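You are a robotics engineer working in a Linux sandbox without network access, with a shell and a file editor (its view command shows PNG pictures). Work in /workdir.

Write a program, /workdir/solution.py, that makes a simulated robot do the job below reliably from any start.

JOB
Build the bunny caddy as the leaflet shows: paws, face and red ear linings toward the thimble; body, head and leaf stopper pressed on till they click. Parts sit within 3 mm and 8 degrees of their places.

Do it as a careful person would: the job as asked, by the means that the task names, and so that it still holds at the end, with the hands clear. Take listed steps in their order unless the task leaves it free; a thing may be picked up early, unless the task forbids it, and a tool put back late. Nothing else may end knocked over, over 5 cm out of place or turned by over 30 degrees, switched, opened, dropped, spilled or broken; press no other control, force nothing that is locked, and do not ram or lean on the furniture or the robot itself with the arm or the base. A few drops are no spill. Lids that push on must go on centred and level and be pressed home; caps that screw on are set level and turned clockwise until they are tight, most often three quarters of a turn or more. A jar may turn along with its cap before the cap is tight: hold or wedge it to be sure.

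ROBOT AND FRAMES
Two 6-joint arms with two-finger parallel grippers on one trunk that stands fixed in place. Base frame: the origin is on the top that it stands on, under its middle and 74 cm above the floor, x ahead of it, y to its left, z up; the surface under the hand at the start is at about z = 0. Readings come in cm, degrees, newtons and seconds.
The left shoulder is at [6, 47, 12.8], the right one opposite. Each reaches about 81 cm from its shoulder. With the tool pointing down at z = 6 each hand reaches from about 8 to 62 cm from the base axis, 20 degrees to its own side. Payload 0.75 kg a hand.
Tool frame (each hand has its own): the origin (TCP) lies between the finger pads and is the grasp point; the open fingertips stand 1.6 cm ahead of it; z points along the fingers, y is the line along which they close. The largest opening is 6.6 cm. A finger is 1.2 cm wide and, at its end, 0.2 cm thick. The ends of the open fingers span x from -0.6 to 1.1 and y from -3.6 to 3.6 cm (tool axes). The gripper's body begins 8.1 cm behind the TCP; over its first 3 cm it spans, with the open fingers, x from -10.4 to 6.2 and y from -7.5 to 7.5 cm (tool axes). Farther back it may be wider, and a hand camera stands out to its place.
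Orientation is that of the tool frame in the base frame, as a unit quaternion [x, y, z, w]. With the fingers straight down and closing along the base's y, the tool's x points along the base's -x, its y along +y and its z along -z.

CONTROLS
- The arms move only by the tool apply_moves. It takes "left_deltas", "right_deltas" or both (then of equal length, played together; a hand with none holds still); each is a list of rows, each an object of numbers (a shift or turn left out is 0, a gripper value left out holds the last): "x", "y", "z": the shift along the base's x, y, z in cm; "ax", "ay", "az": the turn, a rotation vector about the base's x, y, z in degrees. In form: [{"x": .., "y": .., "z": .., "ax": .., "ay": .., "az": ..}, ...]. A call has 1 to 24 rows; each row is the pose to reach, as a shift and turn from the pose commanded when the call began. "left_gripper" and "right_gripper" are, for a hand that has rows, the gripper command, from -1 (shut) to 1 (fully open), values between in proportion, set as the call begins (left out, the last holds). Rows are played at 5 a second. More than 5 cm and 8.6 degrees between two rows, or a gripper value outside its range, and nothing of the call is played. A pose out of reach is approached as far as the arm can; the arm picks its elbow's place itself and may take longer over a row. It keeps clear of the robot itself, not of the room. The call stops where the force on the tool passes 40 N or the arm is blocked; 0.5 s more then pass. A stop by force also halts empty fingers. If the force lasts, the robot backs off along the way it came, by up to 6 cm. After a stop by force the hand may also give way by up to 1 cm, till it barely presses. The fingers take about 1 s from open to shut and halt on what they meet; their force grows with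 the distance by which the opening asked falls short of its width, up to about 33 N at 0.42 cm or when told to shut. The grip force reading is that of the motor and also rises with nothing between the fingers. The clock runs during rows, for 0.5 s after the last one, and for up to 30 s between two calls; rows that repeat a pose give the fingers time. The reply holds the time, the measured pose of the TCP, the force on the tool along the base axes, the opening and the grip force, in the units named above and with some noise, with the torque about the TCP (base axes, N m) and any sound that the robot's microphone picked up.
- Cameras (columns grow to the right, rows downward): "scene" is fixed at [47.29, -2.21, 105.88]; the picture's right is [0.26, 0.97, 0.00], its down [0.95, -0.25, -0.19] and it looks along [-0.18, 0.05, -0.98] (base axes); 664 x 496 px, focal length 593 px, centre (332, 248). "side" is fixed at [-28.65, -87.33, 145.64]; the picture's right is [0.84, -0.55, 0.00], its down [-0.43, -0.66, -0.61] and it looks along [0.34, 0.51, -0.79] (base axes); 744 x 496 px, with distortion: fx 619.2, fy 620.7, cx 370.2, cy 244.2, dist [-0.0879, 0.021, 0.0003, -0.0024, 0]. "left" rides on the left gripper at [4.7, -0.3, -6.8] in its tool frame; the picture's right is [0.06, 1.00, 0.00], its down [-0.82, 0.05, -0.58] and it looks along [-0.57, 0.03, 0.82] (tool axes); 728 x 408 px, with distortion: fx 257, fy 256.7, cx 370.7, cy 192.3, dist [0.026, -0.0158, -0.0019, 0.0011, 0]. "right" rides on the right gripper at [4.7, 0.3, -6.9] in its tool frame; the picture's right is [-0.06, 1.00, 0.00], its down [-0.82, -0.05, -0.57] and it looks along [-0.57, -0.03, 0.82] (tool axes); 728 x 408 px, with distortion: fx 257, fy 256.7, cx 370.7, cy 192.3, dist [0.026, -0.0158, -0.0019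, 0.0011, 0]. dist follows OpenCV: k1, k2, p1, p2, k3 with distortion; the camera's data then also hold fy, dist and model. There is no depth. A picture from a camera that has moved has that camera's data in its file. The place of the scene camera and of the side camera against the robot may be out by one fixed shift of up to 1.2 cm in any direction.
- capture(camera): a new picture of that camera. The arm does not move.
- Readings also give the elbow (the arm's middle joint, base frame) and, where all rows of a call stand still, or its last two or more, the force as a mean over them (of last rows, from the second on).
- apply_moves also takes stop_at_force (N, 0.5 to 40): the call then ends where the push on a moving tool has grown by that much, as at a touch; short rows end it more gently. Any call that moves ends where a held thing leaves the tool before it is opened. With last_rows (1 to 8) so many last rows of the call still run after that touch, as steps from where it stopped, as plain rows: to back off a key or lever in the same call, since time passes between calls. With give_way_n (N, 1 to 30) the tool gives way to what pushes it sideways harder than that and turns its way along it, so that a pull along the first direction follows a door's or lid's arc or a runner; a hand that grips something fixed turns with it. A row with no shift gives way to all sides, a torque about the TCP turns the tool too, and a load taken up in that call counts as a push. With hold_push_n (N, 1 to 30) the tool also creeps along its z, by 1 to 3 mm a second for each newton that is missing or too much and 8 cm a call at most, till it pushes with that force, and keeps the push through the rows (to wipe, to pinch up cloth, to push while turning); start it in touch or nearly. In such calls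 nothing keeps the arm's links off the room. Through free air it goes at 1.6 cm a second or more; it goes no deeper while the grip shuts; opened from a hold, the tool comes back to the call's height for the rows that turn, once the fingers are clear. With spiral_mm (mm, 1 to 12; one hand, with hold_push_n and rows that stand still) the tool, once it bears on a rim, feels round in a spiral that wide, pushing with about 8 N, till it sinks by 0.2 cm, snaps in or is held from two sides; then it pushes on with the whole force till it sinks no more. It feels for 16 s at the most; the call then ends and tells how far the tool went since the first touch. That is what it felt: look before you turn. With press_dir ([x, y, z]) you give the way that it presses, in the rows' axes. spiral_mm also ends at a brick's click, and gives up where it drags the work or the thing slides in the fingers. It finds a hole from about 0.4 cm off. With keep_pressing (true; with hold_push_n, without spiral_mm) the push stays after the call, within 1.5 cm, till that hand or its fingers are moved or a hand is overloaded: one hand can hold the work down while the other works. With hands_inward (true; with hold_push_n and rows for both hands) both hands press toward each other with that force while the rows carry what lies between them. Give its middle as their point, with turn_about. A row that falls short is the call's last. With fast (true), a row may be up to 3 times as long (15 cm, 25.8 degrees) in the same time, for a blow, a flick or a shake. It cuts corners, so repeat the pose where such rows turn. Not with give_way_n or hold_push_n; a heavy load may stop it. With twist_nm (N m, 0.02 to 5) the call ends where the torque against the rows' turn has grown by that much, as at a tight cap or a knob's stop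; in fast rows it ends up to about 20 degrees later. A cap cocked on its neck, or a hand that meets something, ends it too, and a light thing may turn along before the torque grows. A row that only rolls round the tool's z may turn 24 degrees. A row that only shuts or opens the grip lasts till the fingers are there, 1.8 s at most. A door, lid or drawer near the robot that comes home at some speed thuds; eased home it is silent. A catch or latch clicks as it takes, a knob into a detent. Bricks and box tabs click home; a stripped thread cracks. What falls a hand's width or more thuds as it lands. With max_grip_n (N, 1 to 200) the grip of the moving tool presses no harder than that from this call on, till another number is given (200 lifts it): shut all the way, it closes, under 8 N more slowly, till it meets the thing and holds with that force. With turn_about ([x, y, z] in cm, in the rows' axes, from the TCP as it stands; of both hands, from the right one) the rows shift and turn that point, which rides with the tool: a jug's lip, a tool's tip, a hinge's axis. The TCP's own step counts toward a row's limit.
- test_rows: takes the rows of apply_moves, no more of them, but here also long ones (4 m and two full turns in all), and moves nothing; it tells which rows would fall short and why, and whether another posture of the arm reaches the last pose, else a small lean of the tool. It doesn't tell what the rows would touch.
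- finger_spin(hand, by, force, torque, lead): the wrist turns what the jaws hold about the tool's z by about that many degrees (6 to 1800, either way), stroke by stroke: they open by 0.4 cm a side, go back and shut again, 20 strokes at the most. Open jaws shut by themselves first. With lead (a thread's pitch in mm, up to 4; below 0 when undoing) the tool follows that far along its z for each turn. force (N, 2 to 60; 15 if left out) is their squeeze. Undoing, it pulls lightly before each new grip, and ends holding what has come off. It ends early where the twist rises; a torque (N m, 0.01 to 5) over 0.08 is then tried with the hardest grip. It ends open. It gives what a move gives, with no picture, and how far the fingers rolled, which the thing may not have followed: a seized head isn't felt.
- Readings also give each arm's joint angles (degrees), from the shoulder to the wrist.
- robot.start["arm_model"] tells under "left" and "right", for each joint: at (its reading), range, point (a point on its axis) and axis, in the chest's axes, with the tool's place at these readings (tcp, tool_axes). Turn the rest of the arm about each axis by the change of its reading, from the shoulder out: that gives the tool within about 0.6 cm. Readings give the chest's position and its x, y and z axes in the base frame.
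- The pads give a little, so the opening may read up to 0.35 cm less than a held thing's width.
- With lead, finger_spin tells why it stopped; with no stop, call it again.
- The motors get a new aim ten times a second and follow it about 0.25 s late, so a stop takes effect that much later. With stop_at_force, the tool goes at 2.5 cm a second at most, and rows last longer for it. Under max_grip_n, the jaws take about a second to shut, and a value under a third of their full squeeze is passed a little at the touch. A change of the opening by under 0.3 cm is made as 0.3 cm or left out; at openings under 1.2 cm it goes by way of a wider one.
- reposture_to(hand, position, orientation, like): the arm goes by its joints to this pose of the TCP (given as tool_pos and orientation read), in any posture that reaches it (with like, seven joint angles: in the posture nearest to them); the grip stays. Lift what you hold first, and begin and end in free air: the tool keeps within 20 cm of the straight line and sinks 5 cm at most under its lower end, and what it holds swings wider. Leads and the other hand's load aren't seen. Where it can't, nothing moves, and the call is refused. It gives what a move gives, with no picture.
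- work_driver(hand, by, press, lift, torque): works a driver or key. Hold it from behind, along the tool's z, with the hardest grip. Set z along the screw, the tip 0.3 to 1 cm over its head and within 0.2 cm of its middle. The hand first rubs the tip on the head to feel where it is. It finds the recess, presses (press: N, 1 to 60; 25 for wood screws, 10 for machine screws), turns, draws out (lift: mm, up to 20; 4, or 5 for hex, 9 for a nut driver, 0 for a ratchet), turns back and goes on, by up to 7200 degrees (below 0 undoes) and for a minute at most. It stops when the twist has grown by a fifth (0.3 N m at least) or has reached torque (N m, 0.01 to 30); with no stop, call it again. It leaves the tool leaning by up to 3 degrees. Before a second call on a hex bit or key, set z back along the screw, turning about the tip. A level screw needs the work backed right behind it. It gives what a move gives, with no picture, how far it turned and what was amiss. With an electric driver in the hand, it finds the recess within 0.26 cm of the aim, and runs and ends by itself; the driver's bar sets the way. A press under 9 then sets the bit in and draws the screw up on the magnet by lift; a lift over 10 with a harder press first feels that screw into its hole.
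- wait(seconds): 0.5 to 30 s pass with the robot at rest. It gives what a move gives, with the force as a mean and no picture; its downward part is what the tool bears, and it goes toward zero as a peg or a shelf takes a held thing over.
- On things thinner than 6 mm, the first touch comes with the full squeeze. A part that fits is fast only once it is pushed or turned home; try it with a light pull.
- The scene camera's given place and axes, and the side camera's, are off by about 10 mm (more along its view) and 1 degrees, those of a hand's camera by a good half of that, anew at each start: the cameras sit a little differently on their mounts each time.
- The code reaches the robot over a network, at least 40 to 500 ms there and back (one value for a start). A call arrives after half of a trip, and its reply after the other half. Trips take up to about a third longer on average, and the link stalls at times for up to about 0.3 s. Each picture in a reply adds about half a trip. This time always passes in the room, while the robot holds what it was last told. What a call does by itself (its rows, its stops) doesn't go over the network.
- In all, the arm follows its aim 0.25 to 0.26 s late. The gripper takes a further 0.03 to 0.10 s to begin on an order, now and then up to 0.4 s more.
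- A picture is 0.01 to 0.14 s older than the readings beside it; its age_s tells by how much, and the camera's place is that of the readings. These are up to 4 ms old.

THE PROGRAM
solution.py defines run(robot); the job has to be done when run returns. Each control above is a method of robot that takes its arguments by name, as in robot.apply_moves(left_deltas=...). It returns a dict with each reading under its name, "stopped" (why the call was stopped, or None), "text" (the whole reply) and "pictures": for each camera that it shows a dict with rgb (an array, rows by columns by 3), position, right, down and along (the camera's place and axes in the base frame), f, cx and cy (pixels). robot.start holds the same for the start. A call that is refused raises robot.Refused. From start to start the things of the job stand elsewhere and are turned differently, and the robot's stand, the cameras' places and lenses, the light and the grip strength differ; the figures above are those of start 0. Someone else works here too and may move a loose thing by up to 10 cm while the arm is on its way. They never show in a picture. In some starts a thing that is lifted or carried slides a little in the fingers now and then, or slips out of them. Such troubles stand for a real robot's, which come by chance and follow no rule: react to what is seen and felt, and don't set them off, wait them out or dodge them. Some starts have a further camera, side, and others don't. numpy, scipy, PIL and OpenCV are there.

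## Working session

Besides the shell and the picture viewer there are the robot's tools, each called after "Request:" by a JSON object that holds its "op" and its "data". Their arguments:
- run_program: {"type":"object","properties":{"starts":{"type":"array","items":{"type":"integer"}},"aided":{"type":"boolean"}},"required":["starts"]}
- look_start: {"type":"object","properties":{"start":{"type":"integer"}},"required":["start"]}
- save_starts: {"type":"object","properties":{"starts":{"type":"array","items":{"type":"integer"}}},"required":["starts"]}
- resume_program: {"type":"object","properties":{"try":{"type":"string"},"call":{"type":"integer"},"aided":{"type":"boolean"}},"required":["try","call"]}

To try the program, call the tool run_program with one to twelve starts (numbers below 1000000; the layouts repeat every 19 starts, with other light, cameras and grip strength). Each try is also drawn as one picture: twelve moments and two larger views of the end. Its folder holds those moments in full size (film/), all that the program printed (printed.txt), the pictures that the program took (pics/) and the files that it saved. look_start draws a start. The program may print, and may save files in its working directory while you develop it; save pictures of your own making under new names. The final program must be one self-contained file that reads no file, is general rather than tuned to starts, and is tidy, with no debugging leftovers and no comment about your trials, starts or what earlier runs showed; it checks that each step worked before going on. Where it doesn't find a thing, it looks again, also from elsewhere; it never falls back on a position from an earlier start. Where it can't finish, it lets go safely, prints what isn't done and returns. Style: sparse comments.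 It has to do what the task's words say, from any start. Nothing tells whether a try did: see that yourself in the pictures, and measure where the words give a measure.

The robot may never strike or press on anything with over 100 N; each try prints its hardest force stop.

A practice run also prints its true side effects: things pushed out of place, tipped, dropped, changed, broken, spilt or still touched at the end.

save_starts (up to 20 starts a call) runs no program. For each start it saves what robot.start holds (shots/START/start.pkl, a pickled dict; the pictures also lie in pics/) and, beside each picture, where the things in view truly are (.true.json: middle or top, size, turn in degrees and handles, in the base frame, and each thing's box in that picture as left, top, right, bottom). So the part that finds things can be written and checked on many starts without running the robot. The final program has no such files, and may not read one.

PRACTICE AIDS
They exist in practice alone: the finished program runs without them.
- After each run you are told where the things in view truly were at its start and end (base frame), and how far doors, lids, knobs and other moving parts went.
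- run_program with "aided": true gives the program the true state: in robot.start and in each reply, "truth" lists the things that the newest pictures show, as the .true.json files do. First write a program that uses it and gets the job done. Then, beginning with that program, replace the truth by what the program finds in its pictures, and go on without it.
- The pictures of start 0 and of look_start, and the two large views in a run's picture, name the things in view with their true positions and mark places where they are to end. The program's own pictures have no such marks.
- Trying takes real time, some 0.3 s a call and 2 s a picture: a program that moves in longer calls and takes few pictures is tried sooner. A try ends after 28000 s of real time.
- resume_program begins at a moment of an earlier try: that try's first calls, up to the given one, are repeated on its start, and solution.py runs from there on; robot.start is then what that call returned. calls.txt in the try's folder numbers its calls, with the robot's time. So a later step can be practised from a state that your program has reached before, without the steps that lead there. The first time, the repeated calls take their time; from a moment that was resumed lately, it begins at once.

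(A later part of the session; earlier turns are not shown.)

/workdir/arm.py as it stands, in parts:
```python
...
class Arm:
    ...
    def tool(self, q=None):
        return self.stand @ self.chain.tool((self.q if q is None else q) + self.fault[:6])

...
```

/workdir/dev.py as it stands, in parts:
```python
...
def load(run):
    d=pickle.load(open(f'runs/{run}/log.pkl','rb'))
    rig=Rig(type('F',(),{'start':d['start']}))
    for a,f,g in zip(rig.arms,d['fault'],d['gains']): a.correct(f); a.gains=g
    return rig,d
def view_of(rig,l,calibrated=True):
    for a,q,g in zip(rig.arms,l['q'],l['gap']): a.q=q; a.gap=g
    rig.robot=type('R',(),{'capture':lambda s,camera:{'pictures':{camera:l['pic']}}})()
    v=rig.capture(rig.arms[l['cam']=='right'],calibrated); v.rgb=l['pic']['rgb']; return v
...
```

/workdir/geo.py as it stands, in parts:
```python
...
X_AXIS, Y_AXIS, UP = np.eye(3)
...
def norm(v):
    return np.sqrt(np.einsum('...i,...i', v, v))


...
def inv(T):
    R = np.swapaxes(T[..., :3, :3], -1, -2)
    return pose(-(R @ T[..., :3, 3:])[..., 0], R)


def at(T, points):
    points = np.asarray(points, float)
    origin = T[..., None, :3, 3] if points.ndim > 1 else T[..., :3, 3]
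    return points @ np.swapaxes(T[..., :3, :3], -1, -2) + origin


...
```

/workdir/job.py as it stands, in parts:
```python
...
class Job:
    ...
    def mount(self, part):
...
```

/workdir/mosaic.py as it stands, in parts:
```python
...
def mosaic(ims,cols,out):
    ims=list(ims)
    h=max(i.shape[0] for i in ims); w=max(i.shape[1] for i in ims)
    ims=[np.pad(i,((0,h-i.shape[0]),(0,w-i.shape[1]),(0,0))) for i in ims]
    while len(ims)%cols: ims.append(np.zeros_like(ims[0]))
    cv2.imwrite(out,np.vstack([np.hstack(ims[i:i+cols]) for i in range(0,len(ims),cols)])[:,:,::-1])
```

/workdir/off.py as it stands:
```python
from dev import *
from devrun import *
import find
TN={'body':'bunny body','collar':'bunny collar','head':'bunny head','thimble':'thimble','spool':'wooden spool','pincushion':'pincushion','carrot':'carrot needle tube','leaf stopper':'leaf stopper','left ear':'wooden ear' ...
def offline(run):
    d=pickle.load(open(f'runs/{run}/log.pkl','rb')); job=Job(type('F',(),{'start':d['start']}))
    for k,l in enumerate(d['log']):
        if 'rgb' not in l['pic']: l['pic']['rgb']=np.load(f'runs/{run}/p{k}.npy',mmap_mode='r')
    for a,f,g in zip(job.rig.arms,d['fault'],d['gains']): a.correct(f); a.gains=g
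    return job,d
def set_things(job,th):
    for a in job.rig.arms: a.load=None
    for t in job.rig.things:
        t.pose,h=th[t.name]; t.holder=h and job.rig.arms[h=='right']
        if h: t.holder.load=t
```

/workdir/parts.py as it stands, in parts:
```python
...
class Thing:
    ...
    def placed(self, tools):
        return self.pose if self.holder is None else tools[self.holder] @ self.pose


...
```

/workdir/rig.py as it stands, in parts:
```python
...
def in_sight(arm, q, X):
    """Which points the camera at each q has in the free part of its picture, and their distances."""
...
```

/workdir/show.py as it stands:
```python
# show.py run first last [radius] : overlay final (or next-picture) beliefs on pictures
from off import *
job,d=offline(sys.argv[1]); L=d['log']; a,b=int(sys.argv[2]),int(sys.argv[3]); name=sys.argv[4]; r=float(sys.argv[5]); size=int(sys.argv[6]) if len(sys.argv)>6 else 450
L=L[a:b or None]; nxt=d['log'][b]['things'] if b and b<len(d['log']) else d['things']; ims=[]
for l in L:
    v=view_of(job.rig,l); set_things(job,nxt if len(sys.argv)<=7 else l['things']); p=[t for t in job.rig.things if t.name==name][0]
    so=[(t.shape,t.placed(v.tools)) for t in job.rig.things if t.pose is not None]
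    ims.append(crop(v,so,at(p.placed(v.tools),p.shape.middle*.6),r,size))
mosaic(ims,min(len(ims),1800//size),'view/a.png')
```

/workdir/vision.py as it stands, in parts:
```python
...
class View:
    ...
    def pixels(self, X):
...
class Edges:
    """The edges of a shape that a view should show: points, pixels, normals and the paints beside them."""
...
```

```bash
cd /workdir && for s in 5 6; do echo "== $s"; grep -v " servo" runs/017_start$s/dev.txt | cut -c1-200 | uniq -f2 | head -70; done
```

```text
== 5
  72 p28  [survey] t 122 cpu 20
  81 p30    confirm 2 0.77 [ 0.   -0.    0.02  0.4   0.23  0.  ] at [13.1 15.1  2.1] tilt 102 ([12.8, 15.0, 2.0], 124.0, 101)
  90 p30  pick body True left REST score -2.9 tilts 51 52 h 1.3 cost 0.63 w 5.38 gap 5.29
  94 p31    regard 1 True 0.58 n 216 d [-0.02 -0.   -0.    0.51  0.51  0.71]
 105 p31    sink mouth 0.2 -> 0.04 rot [-0.1  0.4  0.3] h/side/Fz 124/10/4 84/11/3 52/9/4 50/9/3 60/7/3 50/7/2 35/1/4 9/1/4 6/6/6 4/8/8 []
 108 p31  put_down body [13.6 -0.1  4.2]
 115 p33    confirm 2 0.74 [-0.03 -0.01  0.01  0.13 -0.43 -0.83] at [13.5 -0.1  4.2] tilt 0 ([13.2, -0.2, 4.2], 90.0, 0)
 125 p33  pick body True left seat score -0.3 tilts 0 0 h 1.9 cost 0.16 w 5.44 gap 5.18
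 129 p34    regard 1 True 0.76 n 193 d [ 0.02 -0.03 -0.05  0.48 -0.38 -0.59]
 141 p37    measure 3 [0.7  0.73] n [374 797] d [ 0.    0.04  0.02  0.05  0.38 -0.09] 
 155 p37    sink mouth 1.7 -> 0.16 rot [-2.1 -0.8  0.3] h/side/Fz 216/12/1 217/11/-2 221/6/-5 222/15/1 209/8/1 200/5/2 186/5/2 163/7/2 127/2/1 67/9/1 28/24/1 23/25/4 24/25/4 16/24/6 []
 160 p39    measure 2 [0.73 0.74] n [372 491] d [-0.21  0.3   0.15 -0.23  0.39  3.19] 
 160 p39  inspect body (array([0.03, 0.15, 0.45, 2.87]), True) False ([32.9, 1.7, 6.6], -70.0, 0)
 179 p39    sink mouth 0.15 -> -0.41 rot [-0.7 -0.1  0. ] h/side/Fz 67/11/12 66/10/17 65/5/14 65/5/12 54/5/20 32/7/20 30/3/17 23/3/19 -1/9/19 -4/9/19 -34/12/19 -41/12/22 -41/14/23 []
 184 p39    push z/Fz 0/24 0/23 -0/24 -0/31 -1/37 moved [-0.02  0.02 -0.01] [ 0.2 -0.   0.3] []
 188 p41    measure 2 [0.54 0.86] n [107  79] d [-0.08  0.27  2.14  0.41  0.56 -0.61] 
 204 p45    measure 4 [0.04 0.57] n [561 724] d [0. 0. 0. 0. 0. 0.] 
 204 p45  inspect body False False LOST
 272 p73  find TROUBLE the body was not found
 272 p73  advance TROUBLE the body was not found
 348 p103 find TROUBLE the body was not found
 348 p103 advance TROUBLE the body was not found
 427 p133 find TROUBLE the body was not found
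 427 p133 advance TROUBLE the body was not found
 497 p160 find TROUBLE the body was not found
 497 p160 advance TROUBLE the body was not found
 570 p189 find TROUBLE the body was not found
 570 p189 advance TROUBLE the body was not found
 642 p217 find TROUBLE the body was not found
 642 p217 advance TROUBLE the body was not found
 712 p246 find TROUBLE the body was not found
 712 p246 advance TROUBLE the body was not found
 793 p277 find TROUBLE the body was not found
 793 p277 advance TROUBLE the body was not found
 873 p306 find TROUBLE the body was not found
 873 p306 advance TROUBLE the body was not found
 946 p334 find TROUBLE the body was not found
 946 p334 advance TROUBLE the body was not found
1030 p365 find TROUBLE the body was not found
1030 p365 advance TROUBLE the body was not found
1105 p394 find TROUBLE the body was not found
1105 p394 advance TROUBLE the body was not found
1185 p422 find TROUBLE the body was not found
1185 p422 advance TROUBLE the body was not found
1261 p451 find TROUBLE the body was not found
1261 p451 advance TROUBLE the body was not found
1340 p480 find TROUBLE the body was not found
1340 p480 advance TROUBLE the body was not found
1342 p480 mount TROUBLE gave up on the body: the body was not found
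1342 p480 STOPPED gave up on the body: the body was not found
== 6
  72 p28  [survey] t 133 cpu 17
  80 p30    confirm 2 0.79 [ 0.05 -0.    0.06  0.17 -0.04 -0.05] at [17.8 15.4  2.1] tilt 101 ([17.8, 15.5, 2.0], -169.0, 101)
  89 p30  pick body True left REST score -3.6 tilts 49 52 h 1.3 cost 0.63 w 5.38 gap 5.32
  93 p31    regard 1 True 0.47 n 222 d [ 0.01 -0.   -0.04 -0.97  0.36 -0.74]
 105 p31    sink mouth 0.2 -> 0.03 rot [-0.3  0.2 -1.5] h/side/Fz 123/21/3 75/18/4 50/6/4 29/9/4 24/12/3 26/12/3 34/17/3 7/9/4 8/10/8 3/13/10 []
 108 p31  put_down body [18.1  7.4  4.2]
 114 p33    confirm 2 0.71 [ 0.03  0.01 -0.01  0.34 -0.27 -0.05] at [18.1  7.4  4.2] tilt 0 ([18.2, 7.5, 4.2], 179.0, 0)
 126 p33  pick body True left seat score -0.3 tilts 0 0 h 1.9 cost 0.16 w 5.44 gap 5.2
 129 p34    regard 1 True 0.71 n 184 d [ 0.01  0.02 -0.04  0.09  0.01  0.62]
 139 p37    measure 3 [0.69 0.7 ] n [386 614] d [ 0.03 -0.01  0.02 -0.01  0.1  -0.08] 
 152 p37    sink mouth 1.7 -> 0.10 rot [-1.6 -1.2 -0.1] h/side/Fz 212/10/2 211/11/1 210/11/1 209/5/-1 211/13/1 172/7/2 141/1/2 129/3/2 81/2/2 16/7/3 15/7/3 12/8/7 10/6/9 []
 157 p39    measure 2 [0.71 0.73] n [383 346] d [-0.01  0.06  0.23  0.01 -0.3  -1.35] 
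 157 p39  inspect body (array([0.02, 0.23, 0.3 , 1.48]), True) False ([35.7, 2.7, 6.6], -89.0, 0)
 157 p39  advance TROUBLE no free way for the right arm
 168 p39  advance TROUBLE the left arm was stopped: stopped in row 5 (left hand): the held thing left the tool; the commanded pose is now the measured one
 181 p39    sink mouth 0.15 -> 0.83 rot [-0.6 -0.2 -0.1] h/side/Fz 88/9/12 87/8/14 84/2/14 84/4/12 83/5/9 83/4/9 []
 187 p39    push z/Fz 0/17 -21/18 -24/12 -24/14 -56/13 -90/14 moved [-0.14  0.25 -0.9 ] [ 1.5  0.6 -0.2] []
 191 p41    measure 2 [0.15 0.73] n [114 122] d [0. 0. 0. 0. 0. 0.] 
 206 p45    measure 4 [0.01 0.7 ] n [446 526] d [0. 0. 0. 0. 0. 0.] 
 206 p45  inspect body False False LOST
 290 p75  find TROUBLE the body was not found
 290 p75  advance TROUBLE the body was not found
 364 p104 find TROUBLE the body was not found
 364 p104 advance TROUBLE the body was not found
 441 p133 find TROUBLE the body was not found
 441 p133 advance TROUBLE the body was not found
 469 p143 find TROUBLE the left arm was stopped: stopped in row 11 (left hand): the held thing left the tool; the commanded pose is now the measured one
 469 p143 advance TROUBLE the left arm was stopped: stopped in row 11 (left hand): the held thing left the tool; the commanded pose is now the measured one
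 546 p172 FOUND body [45.8 61.1  2.1] tilt 101 ([45.6, 61.3, 2.0], -65.0, 101)
 554 p174   confirm 2 0.75 [-0.03 -0.01  0.1   0.71  0.35 -0.29] at [45.8 61.1  2.2] tilt 101 ([45.6, 61.3, 2.0], -65.0, 101)
 566 p174 pick body True left REST score -1.0 tilts 12 17 h 1.3 cost 0.16 w 5.38 gap 5.16
 570 p175   regard 1 True 0.62 n 227 d [-0.04  0.04  0.02 -1.13  0.86  0.3 ]
 581 p175   sink mouth 0.2 -> -0.15 rot [-2.3 -1.3  1.3] h/side/Fz 126/17/3 98/10/4 69/7/4 41/5/4 32/2/4 7/7/5 2/12/7 -4/28/10 -15/39/13 ['thud']
 584 p175 put_down body [17.5  9.2  1.8]
 591 p177   confirm 2 0.71 [ 0.54  0.27  0.12  2.1  11.06 -2.24] at [18.   9.5  2.2] tilt 101 ([18.0, 9.6, 2.1], -19.0, 101)
 591 p177 pick body False left seat score -4.1 tilts 55 53 h 2.6 cost 0.69 w 5.4 gap 6.08
 599 p179   confirm 2 0.78 [-0.03  0.    0.01  0.09 -0.45  0.12] at [18.   9.5  2.2] tilt 101 ([18.0, 9.6, 2.1], -19.0, 101)
 608 p179 pick body True left REST score -3.0 tilts 49 52 h 1.3 cost 0.63 w 5.38 gap 5.28
 612 p180   regard 1 True 0.55 n 212 d [0.2  0.02 0.01 1.73 0.47 1.57]
 621 p180   sink mouth 0.2 -> 0.05 rot [-0.1  0.3  0.2] h/side/Fz 147/12/4 100/16/4 76/1/4 58/4/4 40/6/4 13/8/4 12/7/7 5/7/11 ['thud']
 624 p180 put_down body [18.4  7.6  4.2]
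 632 p182   confirm 2 0.65 [-0.03  0.01 -0.09  0.07 -0.28  0.31] at [18.4  7.6  4.1] tilt 0 ([18.4, 7.7, 4.2], -134.0, 0)
 640 p182 pick body True left seat score -0.3 tilts 0 0 h 1.9 cost 0.16 w 5.44 gap 5.16
 643 p183   regard 1 True 0.71 n 178 d [ 0.04 -0.02 -0.11  0.39 -0.17 -0.36]
 654 p186   measure 3 [0.66 0.54] n [532 839] d [ 0.01 -0.01  0.05 -0.09  0.14 -0.11] 
 668 p186   sink mouth 1.7 -> -0.08 rot [-1.9 -1.  -0. ] h/side/Fz 233/9/2 187/13/2 180/5/1 170/9/1 165/7/3 162/7/7 131/6/5 99/5/3 54/3/2 36/5/3 6/11/6 6/10/8 4/9/9 -8/14/9 ['snap']
 673 p188   measure 2 [0.65 0.65] n [392 492] d [-0.1   0.19  0.06 -0.03 -0.04  1.06] 
 673 p188 inspect body (array([0.02, 0.06, 0.05, 0.58]), True) True ([35.5, 2.9, 6.5], -86.0, 0)
 673 p188 [body] t 1767 cpu 309
 673 p188 pick TROUBLE no free way for the right arm
 673 p188 advance TROUBLE no free way for the right arm
 675 p188 pick TROUBLE no free way for the right arm
 675 p188 advance TROUBLE no free way for the right arm
 677 p188 pick TROUBLE no free way for the right arm
 677 p188 advance TROUBLE no free way for the right arm
 679 p188 pick TROUBLE no free way for the right arm
 679 p188 advance TROUBLE no free way for the right arm
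 681 p188 pick TROUBLE no free way for the right arm
 681 p188 advance TROUBLE no free way for the right arm
 683 p188 pick TROUBLE no free way for the right arm
 683 p188 advance TROUBLE no free way for the right arm
 685 p188 pick TROUBLE no free way for the right arm
 685 p188 advance TROUBLE no free way for the right arm
 687 p188 pick TROUBLE no free way for the right arm
 687 p188 advance TROUBLE no free way for the right arm
 698 p190 confirm TROUBLE the collar is not where it was
 698 p190 pick TROUBLE the collar is not where it was
 698 p190 advance TROUBLE the collar is not where it was
 709 p193 FOUND collar [29.5 27.   1.2] tilt 0 ([29.5, 27.1, 1.3], -93.0, 0)
 716 p195   confirm 2 0.49 [ 0.02 -0.05  0.    0.    0.01  0.  ] at [29.5 26.9  1.2] tilt 0 ([29.5, 27.1, 1.3], -93.0, 0)
```

```bash
cd /workdir && cat > t17.py <<'E'
# t17.py run a b : call trace
import pickle,sys,numpy as np
d=pickle.load(open(f'runs/{sys.argv[1]}/log.pkl','rb'))
for c in d['calls']:
    if int(sys.argv[2])<=c['n']<=int(sys.argv[3]):
        r=c['r']; a=c['a']
        if c['k']=='capture': print(c['n'],'capture',a); continue
        h='left' if 'left_deltas' in a else 'right'
        print(c['n'],h,len(a.get(h+'_deltas',[])),'grip',a.get(h+'_gripper'),r[h+'_tool_pos'],'gap',r[h+'_finger_gap'],r[h+'_finger_force'],'F',r[h+'_force'],r.get('heard') or '',(r['stopped'] or '')[:70])
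E
python t17.py 017_start5 155 186; echo; python t17.py 017_start6 153 172
```

```text
155 left 3 grip None [32.53, 1.75, 4.57] gap 5.15 32.1 F [9.8, -17.8, 5.5]  
156 left 2 grip None [32.48, 1.83, 4.66] gap 5.15 31.7 F [-2.8, 6.0, -6.4]  
157 left 3 grip 1.0 [32.49, 1.83, 4.7] gap 6.55 0.0 F [1.1, -3.7, -4.5]  
158 left 9 grip None [32.43, 1.89, 9.04] gap 6.55 0.1 F [-0.6, 0.9, -6.8]  
159 capture {'camera': 'left'}
160 capture {'camera': 'right'}
161 right 20 grip None [31.48, -35.31, 21.19] gap 6.61 0.0 F [0.2, -0.7, -8.0]  
162 right 9 grip None [24.2, -39.8, 26.26] gap 6.61 0.0 F [0.6, 1.3, -6.6]  
163 left 9 grip -1.0 [32.83, 1.56, 16.43] gap 0.87 32.9 F [-10.9, 21.5, -7.2]  
164 left 8 grip None [32.37, 1.48, 12.85] gap 0.87 32.8 F [0.1, -2.2, 9.8]  
165 left 3 grip None [32.37, 1.52, 12.86] gap 0.87 33.1 F [-11.3, 18.8, -5.6]  
166 left 3 grip None [32.61, 1.66, 12.94] gap 0.87 32.6 F [-12.4, 18.3, -6.4]  
167 left 3 grip None [32.68, 1.55, 12.83] gap 0.87 33.2 F [4.8, -9.9, 10.6]  
168 left 3 grip None [32.68, 1.56, 12.82] gap 0.87 33.0 F [8.5, -15.3, 16.9]  
169 left 3 grip None [32.64, 1.61, 12.81] gap 0.87 33.3 F [-6.2, 9.5, 2.9]  
170 left 3 grip None [32.64, 1.62, 12.81] gap 0.87 33.1 F [0.7, -2.2, 13.4]  
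171 left 3 grip None [32.65, 1.62, 12.7] gap 0.87 33.8 F [8.1, -14.4, 18.6]  
172 left 3 grip None [32.67, 1.61, 12.48] gap 0.87 32.8 F [7.1, -13.1, 20.3]  
173 left 3 grip None [32.63, 1.62, 12.46] gap 0.87 33.3 F [6.6, -12.8, 17.4]  
174 left 3 grip None [32.62, 1.66, 12.39] gap 0.87 33.0 F [7.5, -12.5, 19.5]  
175 left 3 grip None [32.65, 1.71, 12.15] gap 0.87 33.4 F [8.3, -14.6, 19.2]  
176 left 3 grip None [32.68, 1.68, 12.12] gap 0.87 33.1 F [5.6, -10.7, 17.9]  
177 left 3 grip None [32.66, 1.74, 11.82] gap 0.87 33.0 F [7.6, -12.7, 19.4]  
178 left 3 grip None [32.64, 1.76, 11.75] gap 0.87 33.6 F [7.0, -11.2, 21.6]  
179 left 3 grip None [32.63, 1.78, 11.75] gap 0.87 33.1 F [6.8, -9.3, 22.7]  
180 left 4 grip None [32.63, 1.79, 11.75] gap 0.87 33.1 F [2.7, -3.5, 23.8]  
181 left 4 grip None [32.62, 1.79, 11.75] gap 0.87 32.6 F [-0.4, 1.3, 22.7]  
182 left 4 grip None [32.62, 1.79, 11.75] gap 0.87 32.3 F [-2.5, 2.3, 24.3]  
183 left 4 grip None [32.62, 1.8, 11.75] gap 0.87 32.9 F [1.3, -2.2, 29.7]  
184 left 4 grip None [32.61, 1.81, 11.74] gap 0.87 33.1 F [4.2, -7.6, 36.8]  
185 left 1 grip None [32.59, 1.81, 11.74] gap 0.87 33.4 F [8.0, -13.6, 16.7]  
186 left 8 grip None [32.56, 1.84, 13.69] gap 0.87 32.3 F [-10.8, 20.1, -6.4]  

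153 left 2 grip None [35.39, 2.7, 4.6] gap 5.16 25.4 F [2.5, -6.2, 2.2]  
154 left 3 grip 1.0 [35.45, 2.75, 4.62] gap 6.56 0.0 F [4.2, -6.4, 0.9]  
155 left 9 grip None [35.43, 2.84, 8.17] gap 6.56 0.1 F [0.3, -1.2, -7.3]  
156 capture {'camera': 'left'}
157 capture {'camera': 'right'}
158 left 5 grip None [35.45, 2.88, 8.25] gap 6.56 0.1 F [-2.2, 4.3, -3.0]  
159 right 5 grip None [27.74, 0.66, 7.96] gap 6.6 0.1 F [0.6, 2.5, -1.8]  
160 left 5 grip None [35.47, 2.89, 8.37] gap 6.56 0.0 F [-2.0, 2.2, -3.6]  
161 right 5 grip None [27.7, 0.66, 7.97] gap 6.6 0.1 F [1.3, 2.7, -1.9]  
162 left 5 grip None [35.52, 2.89, 8.45] gap 6.56 0.0 F [1.1, -3.3, -2.2]  
163 right 5 grip None [27.7, 0.68, 8.03] gap 6.6 0.0 F [-0.1, 0.3, -2.3]  
164 left 5 grip None [35.52, 2.92, 8.51] gap 6.56 0.0 F [2.4, -3.9, -0.9]  
165 right 5 grip None [27.69, 0.7, 8.08] gap 6.6 0.0 F [0.0, -4.5, -2.3]  
166 right 20 grip None [26.5, -36.04, 25.59] gap 6.6 0.2 F [6.8, 5.3, 3.8]  
167 right 5 grip None [24.35, -39.52, 27.31] gap 6.6 0.1 F [7.2, 3.7, 5.0]  
168 left 11 grip -1.0 [35.58, 2.64, 12.09] gap 0.88 25.7 F [4.8, -7.1, 2.6]  stopped in row 5 (left hand): the held thing left the tool; the comman
169 left 5 grip None [35.58, 2.66, 12.05] gap 0.88 26.3 F [4.4, -6.2, 2.7]  
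170 right 5 grip None [24.35, -39.49, 27.21] gap 6.6 0.0 F [-3.7, -2.4, -3.1]  
171 right 4 grip None [24.25, -39.79, 25.88] gap 6.6 0.1 F [5.5, 3.5, 5.5]  
172 left 17 grip -1.0 [35.48, 3.05, 15.82] gap 0.88 25.8 F [-5.3, 9.5, -2.6]  
```

```bash
cd /workdir && grep -v " servo" runs/017_start6/dev.txt | cut -c1-200 | tail -n +71 | awk '{k=$0; sub(/^ *[0-9]+ p[0-9]+ */,"",k); if(seen[k]++<1) print}' | head -50
```

```text
 698 p190 advance TROUBLE the collar is not where it was
 709 p193 FOUND collar [29.5 27.   1.2] tilt 0 ([29.5, 27.1, 1.3], -93.0, 0)
 716 p195   confirm 2 0.49 [ 0.02 -0.05  0.    0.    0.01  0.  ] at [29.5 26.9  1.2] tilt 0 ([29.5, 27.1, 1.3], -93.0, 0)
 726 p195 pick collar True left seat score -1.9 tilts 0 0 h 0.5 cost 0.54 w 4.54 gap 4.36
 729 p196   regard 1 True 0.58 n 118 d [ 0.05  0.01 -0.07 -1.45  1.99 -0.  ]
 739 p199   measure 3 [0.51 0.74 0.66] n [292 708 364] d [-0.    0.03  0.04 -0.24 -3.54  0.1 ] 
 754 p199   sink mouth 2.1 -> 0.05 rot [1.2 0.5 0.1] h/side/Fz 290/18/4 274/16/4 242/13/4 246/5/-4 214/12/4 207/15/-2 208/5/0 193/8/4 170/6/4 90/11/4 65/14/5 10/18/5 7/18/5 4/23/12 5/23/13 []
 759 p201   measure 2 [0.61 0.78 0.71] n [222 504 178] d [ 0.09 -0.14 -0.    1.24  2.1  -0.01] 
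 759 p201 inspect collar (array([0.05, 0.05, 2.89, 0.  ]), True) False ([35.2, 2.7, 9.0], -157.0, 0)
 759 p201 [collar] t 1901 cpu 318
 759 p201 pick TROUBLE no free way for the right arm
 759 p201 advance TROUBLE no free way for the right arm
 780 p203   confirm 2 0.81 [ 0.06 -0.04  0.11  0.04  0.01 -0.46] at [48.1 30.4  2.3] tilt 0 ([48.1, 30.7, 2.4], -63.0, 0)
 792 p203 pick head True left seat score -0.4 tilts 12 12 h 2.2 cost 0.16 w 5.2 gap 4.88
 796 p204   regard 1 True 0.61 n 121 d [ 0.02  0.02 -0.01 -0.07 -0.17  0.86]
 807 p207   measure 3 [0.7  0.71 0.75] n [193 439 276] d [ 0.01 -0.04 -0.    0.12  0.12 -0.15] 
 817 p207   sink mouth 1.2 -> 0.51 rot [-2.1 -1.  -0.3] h/side/Fz 174/7/3 129/20/3 130/19/-2 133/4/0 106/6/4 94/5/5 72/5/6 55/6/9 53/6/9 51/9/11 []
 822 p209   measure 2 [0.72 0.66 0.79] n [240 258 168] d [ 0.01  0.02  0.09 -0.65 -0.11  0.16] 
 822 p209 inspect head (array([0.03, 0.49, 0.49, 0.31]), True) False ([35.1, 2.8, 12.2], -86.0, 1)
 833 p209   sink mouth 0.15 -> 0.04 rot [ 1.5  0.8 -0.1] h/side/Fz 91/16/-0 89/14/-3 81/5/1 61/18/4 19/3/3 8/16/-3 4/15/3 []
 836 p209   push z/Fz 0/10 -7/3 -26/12 moved [-0.09  0.06 -0.26] [ 0.5  0.3 -0.2] ['snap']
 840 p211   measure 2 [0.7  0.88 0.84] n [105 102  39] d [ 0.01 -0.03  0.09 -0.92 -1.34 -1.04] 
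 840 p211 inspect head (array([0.12, 0.07, 1.27, 1.41]), True) True ([35.1, 2.9, 11.8], -86.0, 2)
 840 p211 [head] t 2020 cpu 324
 847 p213 confirm TROUBLE the right ear is not where it was
 847 p213 pick TROUBLE the right ear is not where it was
 847 p213 advance TROUBLE the right ear is not where it was
 925 p244 find TROUBLE the right ear was not found
 925 p244 advance TROUBLE the right ear was not found
 948 p252 FOUND right ear [-8.  21.5 -0.2] tilt 110 ([37.7, 22.6, 4.4], -93.0, 0)
 948 p252 advance TROUBLE no grip found for the right ear
 978 p252 mount TROUBLE gave up on the right ear: no grip found for the right ear
 978 p252 STOPPED gave up on the right ear: no grip found for the right ear
```

```bash
cd /workdir && cat > moved.py <<'E'
# moved.py run [upto] : changes in the truth over the pictures
import pickle,sys,numpy as np
d=pickle.load(open(f'runs/{sys.argv[1]}/log.pkl','rb')); last={}; upto=int(sys.argv[2]) if len(sys.argv)>2 else 9999
for k,l in enumerate(d['log']):
    if l['n']>upto: break
    for t in l['truth'] or []:
        c=np.array(t.get('centre',t.get('top')),float); name=t['name']
        if 'ear' in name: continue
        if name in last:
            c0,y0,n0=last[name]
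            if np.linalg.norm(c-c0)>0.35 and (c[2]<5 and c0[2]<5): print(f'calls {n0}-{l["n"]} p{k} {name}',c0,'->',c,y0,t.get('yaw'))
        last[name]=(c,t.get('yaw'),l['n'])
E
for s in 0 2 3 4 5 6; do echo == $s; python moved.py 017_start$s 480| head -14; done; python t17.py 017_start3 96 118
```

```text
== 0
calls 235-252 p54 bunny body [46.9 -5.3  2.1] -> [40.6 -2.4  2.1] -71.0 -63.0
calls 471-475 p95 bunny body [41.1  1.3  2.1] -> [41.   1.8  2. ] -104.0 -99.0
== 2
== 3
calls 93-102 p34 caddy base [34.5  2.6  3.7] -> [33.9  1.3  3.7] -84.0 -85.0
calls 93-102 p34 bunny collar [32.5 33.5  1.3] -> [35.7 27.9  1.3] -103.0 -118.0
calls 93-102 p34 bunny parts board [33.9 32.7  1.1] -> [36.9 26.5  1.1] -103.0 -118.0
calls 188-192 p51 bunny collar [35.7 27.9  1.3] -> [32.9 36.3  1.3] -118.0 -109.0
calls 188-192 p51 bunny parts board [36.9 26.6  1.1] -> [34.2 35.2  1.1] -118.0 -109.0
calls 211-222 p58 bunny parts board [34.2 35.3  1.1] -> [36.6 32.   1.1] -109.0 -111.0
calls 264-269 p67 bunny head [21.1 -4.2  2.4] -> [17.3  2.2  2.4] -37.0 -35.0
== 4
== 5
calls 141-159 p37 caddy base [30.9  0.7  3.7] -> [30.7  1.   3.7] -73.0 -73.0
calls 160-187 p39 caddy base [30.7  1.   3.7] -> [31.1  0.8  3.7] -73.0 -74.0
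== 6
calls 239-242 p57 bunny collar [30.2 28.3  1.3] -> [29.5 27.1  1.3] -92.0 -93.0
calls 239-242 p57 bunny parts board [31.7 27.7  1.1] -> [30.9 26.4  1.1] -92.0 -93.0
96 left 3 grip None [38.01, 42.36, 4.26] gap 6.61 0.0 F [2.6, 0.9, 3.7]  
97 left 4 grip -1.0 [37.99, 42.34, 4.25] gap 5.2 33.1 F [2.5, 0.4, 0.4]  
98 left 7 grip None [37.97, 42.35, 6.94] gap 5.2 32.9 F [-1.1, -0.6, -8.0]  
99 left 20 grip None [35.68, 8.06, 13.61] gap 5.2 33.0 F [-5.1, 15.7, -2.0]  
100 left 4 grip None [35.78, 4.06, 9.06] gap 5.2 32.8 F [-7.2, 17.9, -0.2]  
101 left 1 grip None [35.86, 4.0, 9.13] gap 5.2 32.7 F [-2.2, 6.3, -1.6]  
102 capture {'camera': 'left'}
103 left 6 grip None [36.11, 3.71, 7.19] gap 5.2 32.9 F [0.8, -2.4, 4.0]  
104 left 3 grip None [36.03, 3.74, 7.09] gap 5.2 32.7 F [0.2, 0.2, 1.6]  
105 left 1 grip None [36.01, 3.79, 7.07] gap 5.18 32.8 F [0.5, -0.6, -0.4]  
106 right 20 grip None [43.15, 3.72, 13.84] gap 6.61 0.1 F [-17.4, -13.9, -0.1]  
107 right 2 grip None [43.21, 4.29, 13.35] gap 6.61 0.0 F [-18.8, -14.8, 0.1]  
108 right 1 grip None [43.23, 4.32, 13.55] gap 6.61 0.1 F [7.1, 4.9, 0.5]  
109 capture {'camera': 'right'}
110 right 8 grip None [44.69, 3.02, 9.98] gap 6.61 0.0 F [19.2, 13.5, -1.6]  
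111 right 1 grip None [44.68, 2.99, 9.93] gap 6.61 0.1 F [-1.2, 0.9, -3.5]  
112 capture {'camera': 'right'}
113 capture {'camera': 'left'}
114 left 17 grip None [24.33, 39.72, 26.89] gap 5.15 31.2 F [8.5, -5.0, 6.2]  
115 right 20 grip None [29.62, -32.91, 28.27] gap 6.61 0.1 F [7.7, 3.9, 4.1]  
116 right 5 grip None [24.45, -39.66, 28.3] gap 6.61 0.0 F [7.6, 3.8, 5.1]  
117 right 13 grip None [31.82, -17.03, 18.95] gap 6.61 0.1 F [-6.9, -9.6, -2.9]  
118 capture {'camera': 'right'}
```

```bash
cd /workdir && python show.py 017_start2 73 85 "right ear" 5 440 own
```

```text
Traceback (most recent call last):
  File "/workdir/show.py", line 3, in <module>
    job,d=offline(sys.argv[1]); L=d['log']; a,b=int(sys.argv[2]),int(sys.argv[3]); name=sys.argv[4]; r=float(sys.argv[5]); size=int(sys.argv[6]) if len(sys.argv)>6 else 450
          ~~~~~~~^^^^^^^^^^^^^
  File "/workdir/off.py", line 6, in offline
    d=pickle.load(open(f'runs/{run}/log.pkl','rb')); job=Job(type('F',(),{'start':d['start']}))
                                                         ~~~^^^^^^^^^^^^^^^^^^^^^^^^^^^^^^^^^^^
  File "/workdir/job.py", line 16, in __init__
    self.mishaps = (Trouble, robot.Refused, np.linalg.LinAlgError)
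                             ^^^^^^^^^^^^^
AttributeError: type object 'F' has no attribute 'Refused'
```

View /workdir/view/a.png

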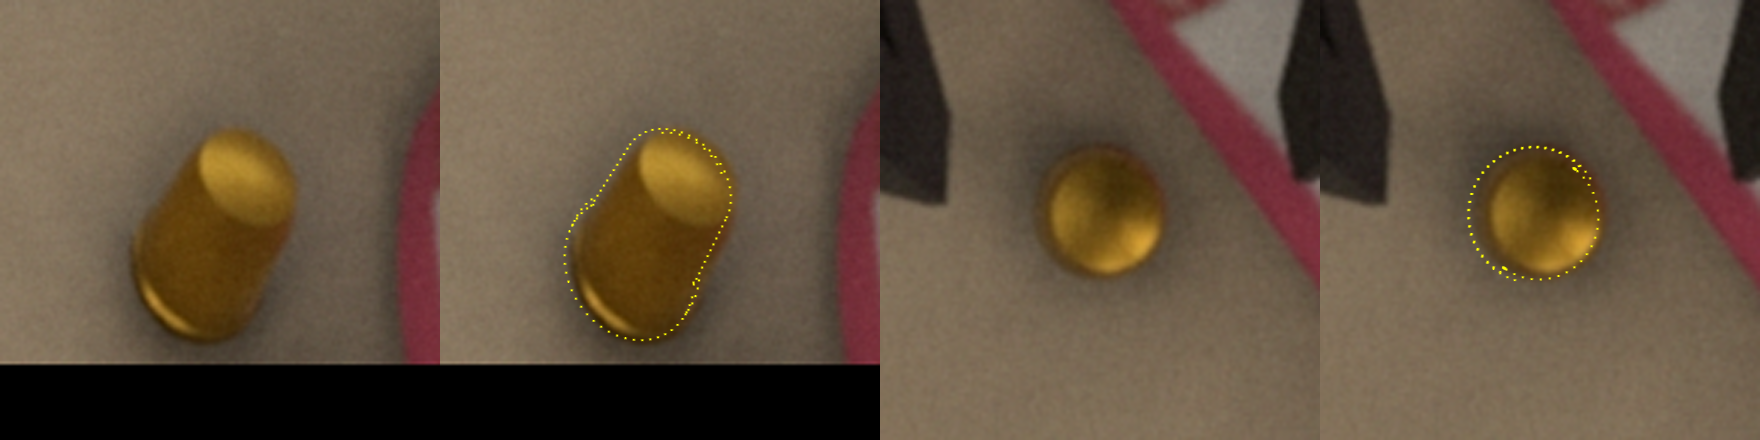

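```bash
cd /workdir && sed -i "s/{'start':d\['start'\]}/{'start':d['start'],'Refused':KeyError}/" off.py && python show.py 017_start2 73 83 "right ear" 5 300 own
```

```text
(no output)
```

View /workdir/view/a.png

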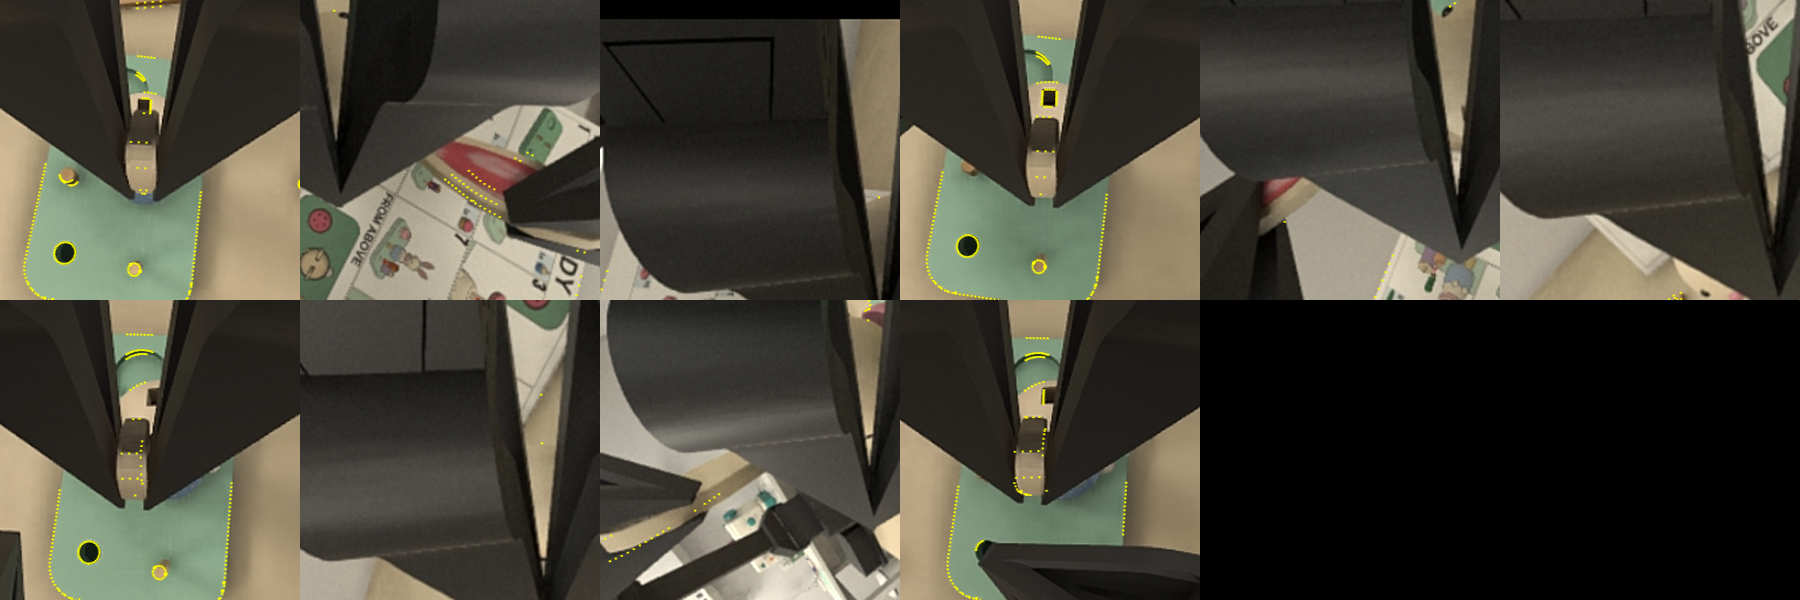

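```bash
cd /workdir && cat > full.py <<'E'
# full.py run k1 k2 ... : whole pictures with overlay
from off import *
job,d=offline(sys.argv[1]); ims=[]
for k in map(int,sys.argv[2:]):
    l=d['log'][k]; v=view_of(job.rig,l); set_things(job,l['things'])
    im=np.array(l['pic']['rgb']).copy()
    so=[(t.shape,t.placed(v.tools)) for t in job.rig.things if t.pose is not None]
    for i,(s,T) in enumerate(so):
        for u in Edges(v,s,T,so[:i]+so[i+1:]).pixels: cv2.circle(im,tuple(int(round(x)) for x in u),0,(255,255,0),-1)
    b=cv2.resize((v.blocked<8).astype('u1'),im.shape[1::-1],interpolation=cv2.INTER_NEAREST)
    cv2.drawContours(im,cv2.findContours(b,cv2.RETR_LIST,cv2.CHAIN_APPROX_NONE)[0],-1,(0,255,255),1)
    cv2.putText(im,f"p{k} {l['cam']}",(5,15),0,.5,(255,255,255)); ims.append(im)
mosaic(ims,2,'view/a.png')
E
python full.py 017_start2 74 75 77 78
```

```text
(no output)
```

View /workdir/view/a.png

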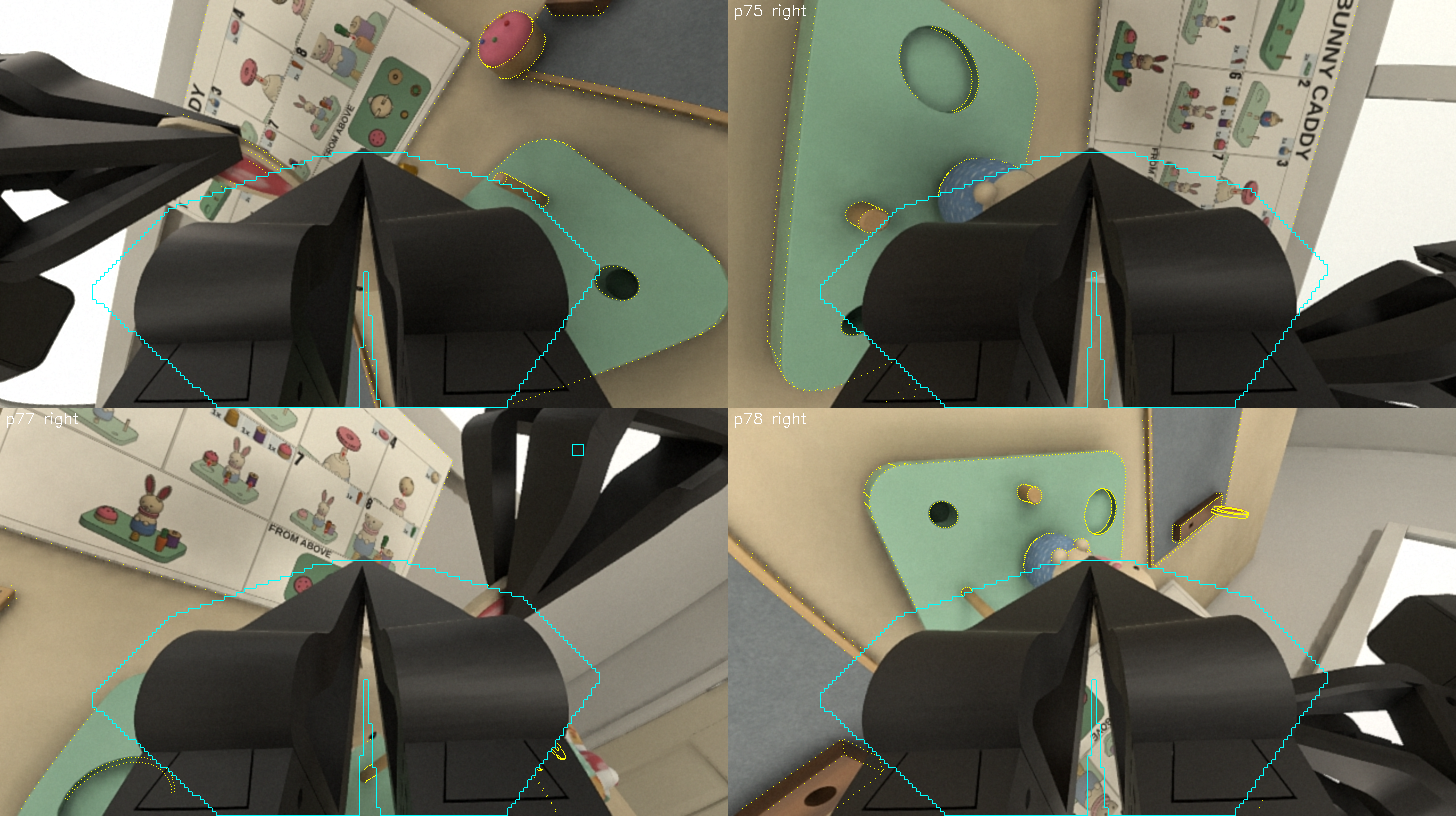

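```bash
cd /workdir && python - <<'E'
from off import *
job,d=offline('017_start2')
for k in (74,75,77,78):
    l=d['log'][k]; v=view_of(job.rig,l); set_things(job,l['things']); a=job.rig.arms[1]; p=job.parts[3]
    pt=at(p.goal,UP*(p.depth+1)); print(k,l['gap'],a.gap,at(inv(a.tool(l['q'][1])),pt)-a.mount[:3,3],v.pixels(pt),in_sight(a,l['q'][1][None],pt[None]))
E
python t17.py 017_start2 329 334;python t17.py 017_start2 355 358; python t17.py 017_start2 380 392
```

```text
74 [0.48, 0.0] 0.0 [-8.69 -2.5  10.21] [330.35 216.41] (array([[ True]]), array([[13.64]]))
75 [0.48, 0.0] 0.0 [-11.     1.1    8.05] [403.69 276.1 ] (array([[ True]]), array([[13.67]]))
77 [0.48, 0.0] 0.0 [-10.14   1.16   8.74] [403.59 253.74] (array([[ True]]), array([[13.43]]))
78 [0.48, 0.0] 0.0 [-10.77   2.25  11.57] [415.91 223.79] (array([[ True]]), array([[15.96]]))
329 left 14 grip None [24.52, 39.8, 27.9] gap 6.44 0.0 F [7.3, -4.4, 5.3]  
330 right 16 grip -1.0 [33.49, -0.4, 19.79] gap 0.0 25.7 F [-11.9, -18.4, -7.7]  
331 right 6 grip None [33.36, -0.15, 17.21] gap 0.0 26.1 F [12.4, 16.4, 5.8]  
332 right 3 grip None [33.35, -0.16, 17.22] gap 0.0 25.1 F [10.0, 15.1, 2.7]  
333 right 3 grip None [33.44, -0.33, 17.15] gap 0.0 25.5 F [14.5, 20.2, 5.9]  
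334 right 3 grip None [33.38, -0.19, 16.95] gap 0.0 26.3 F [13.2, 18.9, 5.9]  
355 right 1 grip None [33.3, -0.33, 15.8] gap 0.0 25.6 F [10.5, 15.2, 7.1]  
356 right 8 grip None [33.2, -0.27, 19.49] gap 0.0 25.7 F [-11.8, -17.6, -8.8]  
357 capture {'camera': 'left'}
358 capture {'camera': 'right'}
380 left 6 grip None [32.64, -2.91, 19.91] gap 0.48 32.9 F [12.0, -19.3, 6.2]  
381 left 3 grip None [32.67, -2.89, 19.98] gap 0.48 33.1 F [5.2, -7.9, -0.3]  
382 left 3 grip None [32.88, -2.87, 20.76] gap 0.48 33.1 F [9.7, -16.0, 3.7]  
383 left 1 grip None [32.91, -2.84, 20.8] gap 0.48 33.1 F [-4.5, 7.6, -6.3]  
384 right 19 grip None [30.51, -6.18, 15.45] gap 0.0 25.4 F [-1.9, -13.3, 0.5]  
385 right 1 grip None [30.55, -6.02, 15.41] gap 0.0 25.6 F [-0.1, 2.2, 0.6]  
386 capture {'camera': 'right'}
387 right 20 grip None [22.54, -2.12, 14.63] gap 0.0 25.6 F [-1.3, -10.8, -0.3]  
388 right 6 grip None [30.74, 2.51, 13.49] gap 0.0 25.8 F [-2.7, -13.5, 0.1]  
389 right 1 grip None [30.75, 2.52, 13.51] gap 0.0 26.2 F [1.7, 4.1, -0.6]  
390 capture {'camera': 'right'}
391 capture {'camera': 'left'}
392 left 3 grip None [32.67, -2.64, 20.94] gap 0.48 33.1 F [7.0, -9.9, 5.0]  
```

```bash
cd /workdir && python full.py 017_start2 64 65 15 28
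```

```text
(no output)
```

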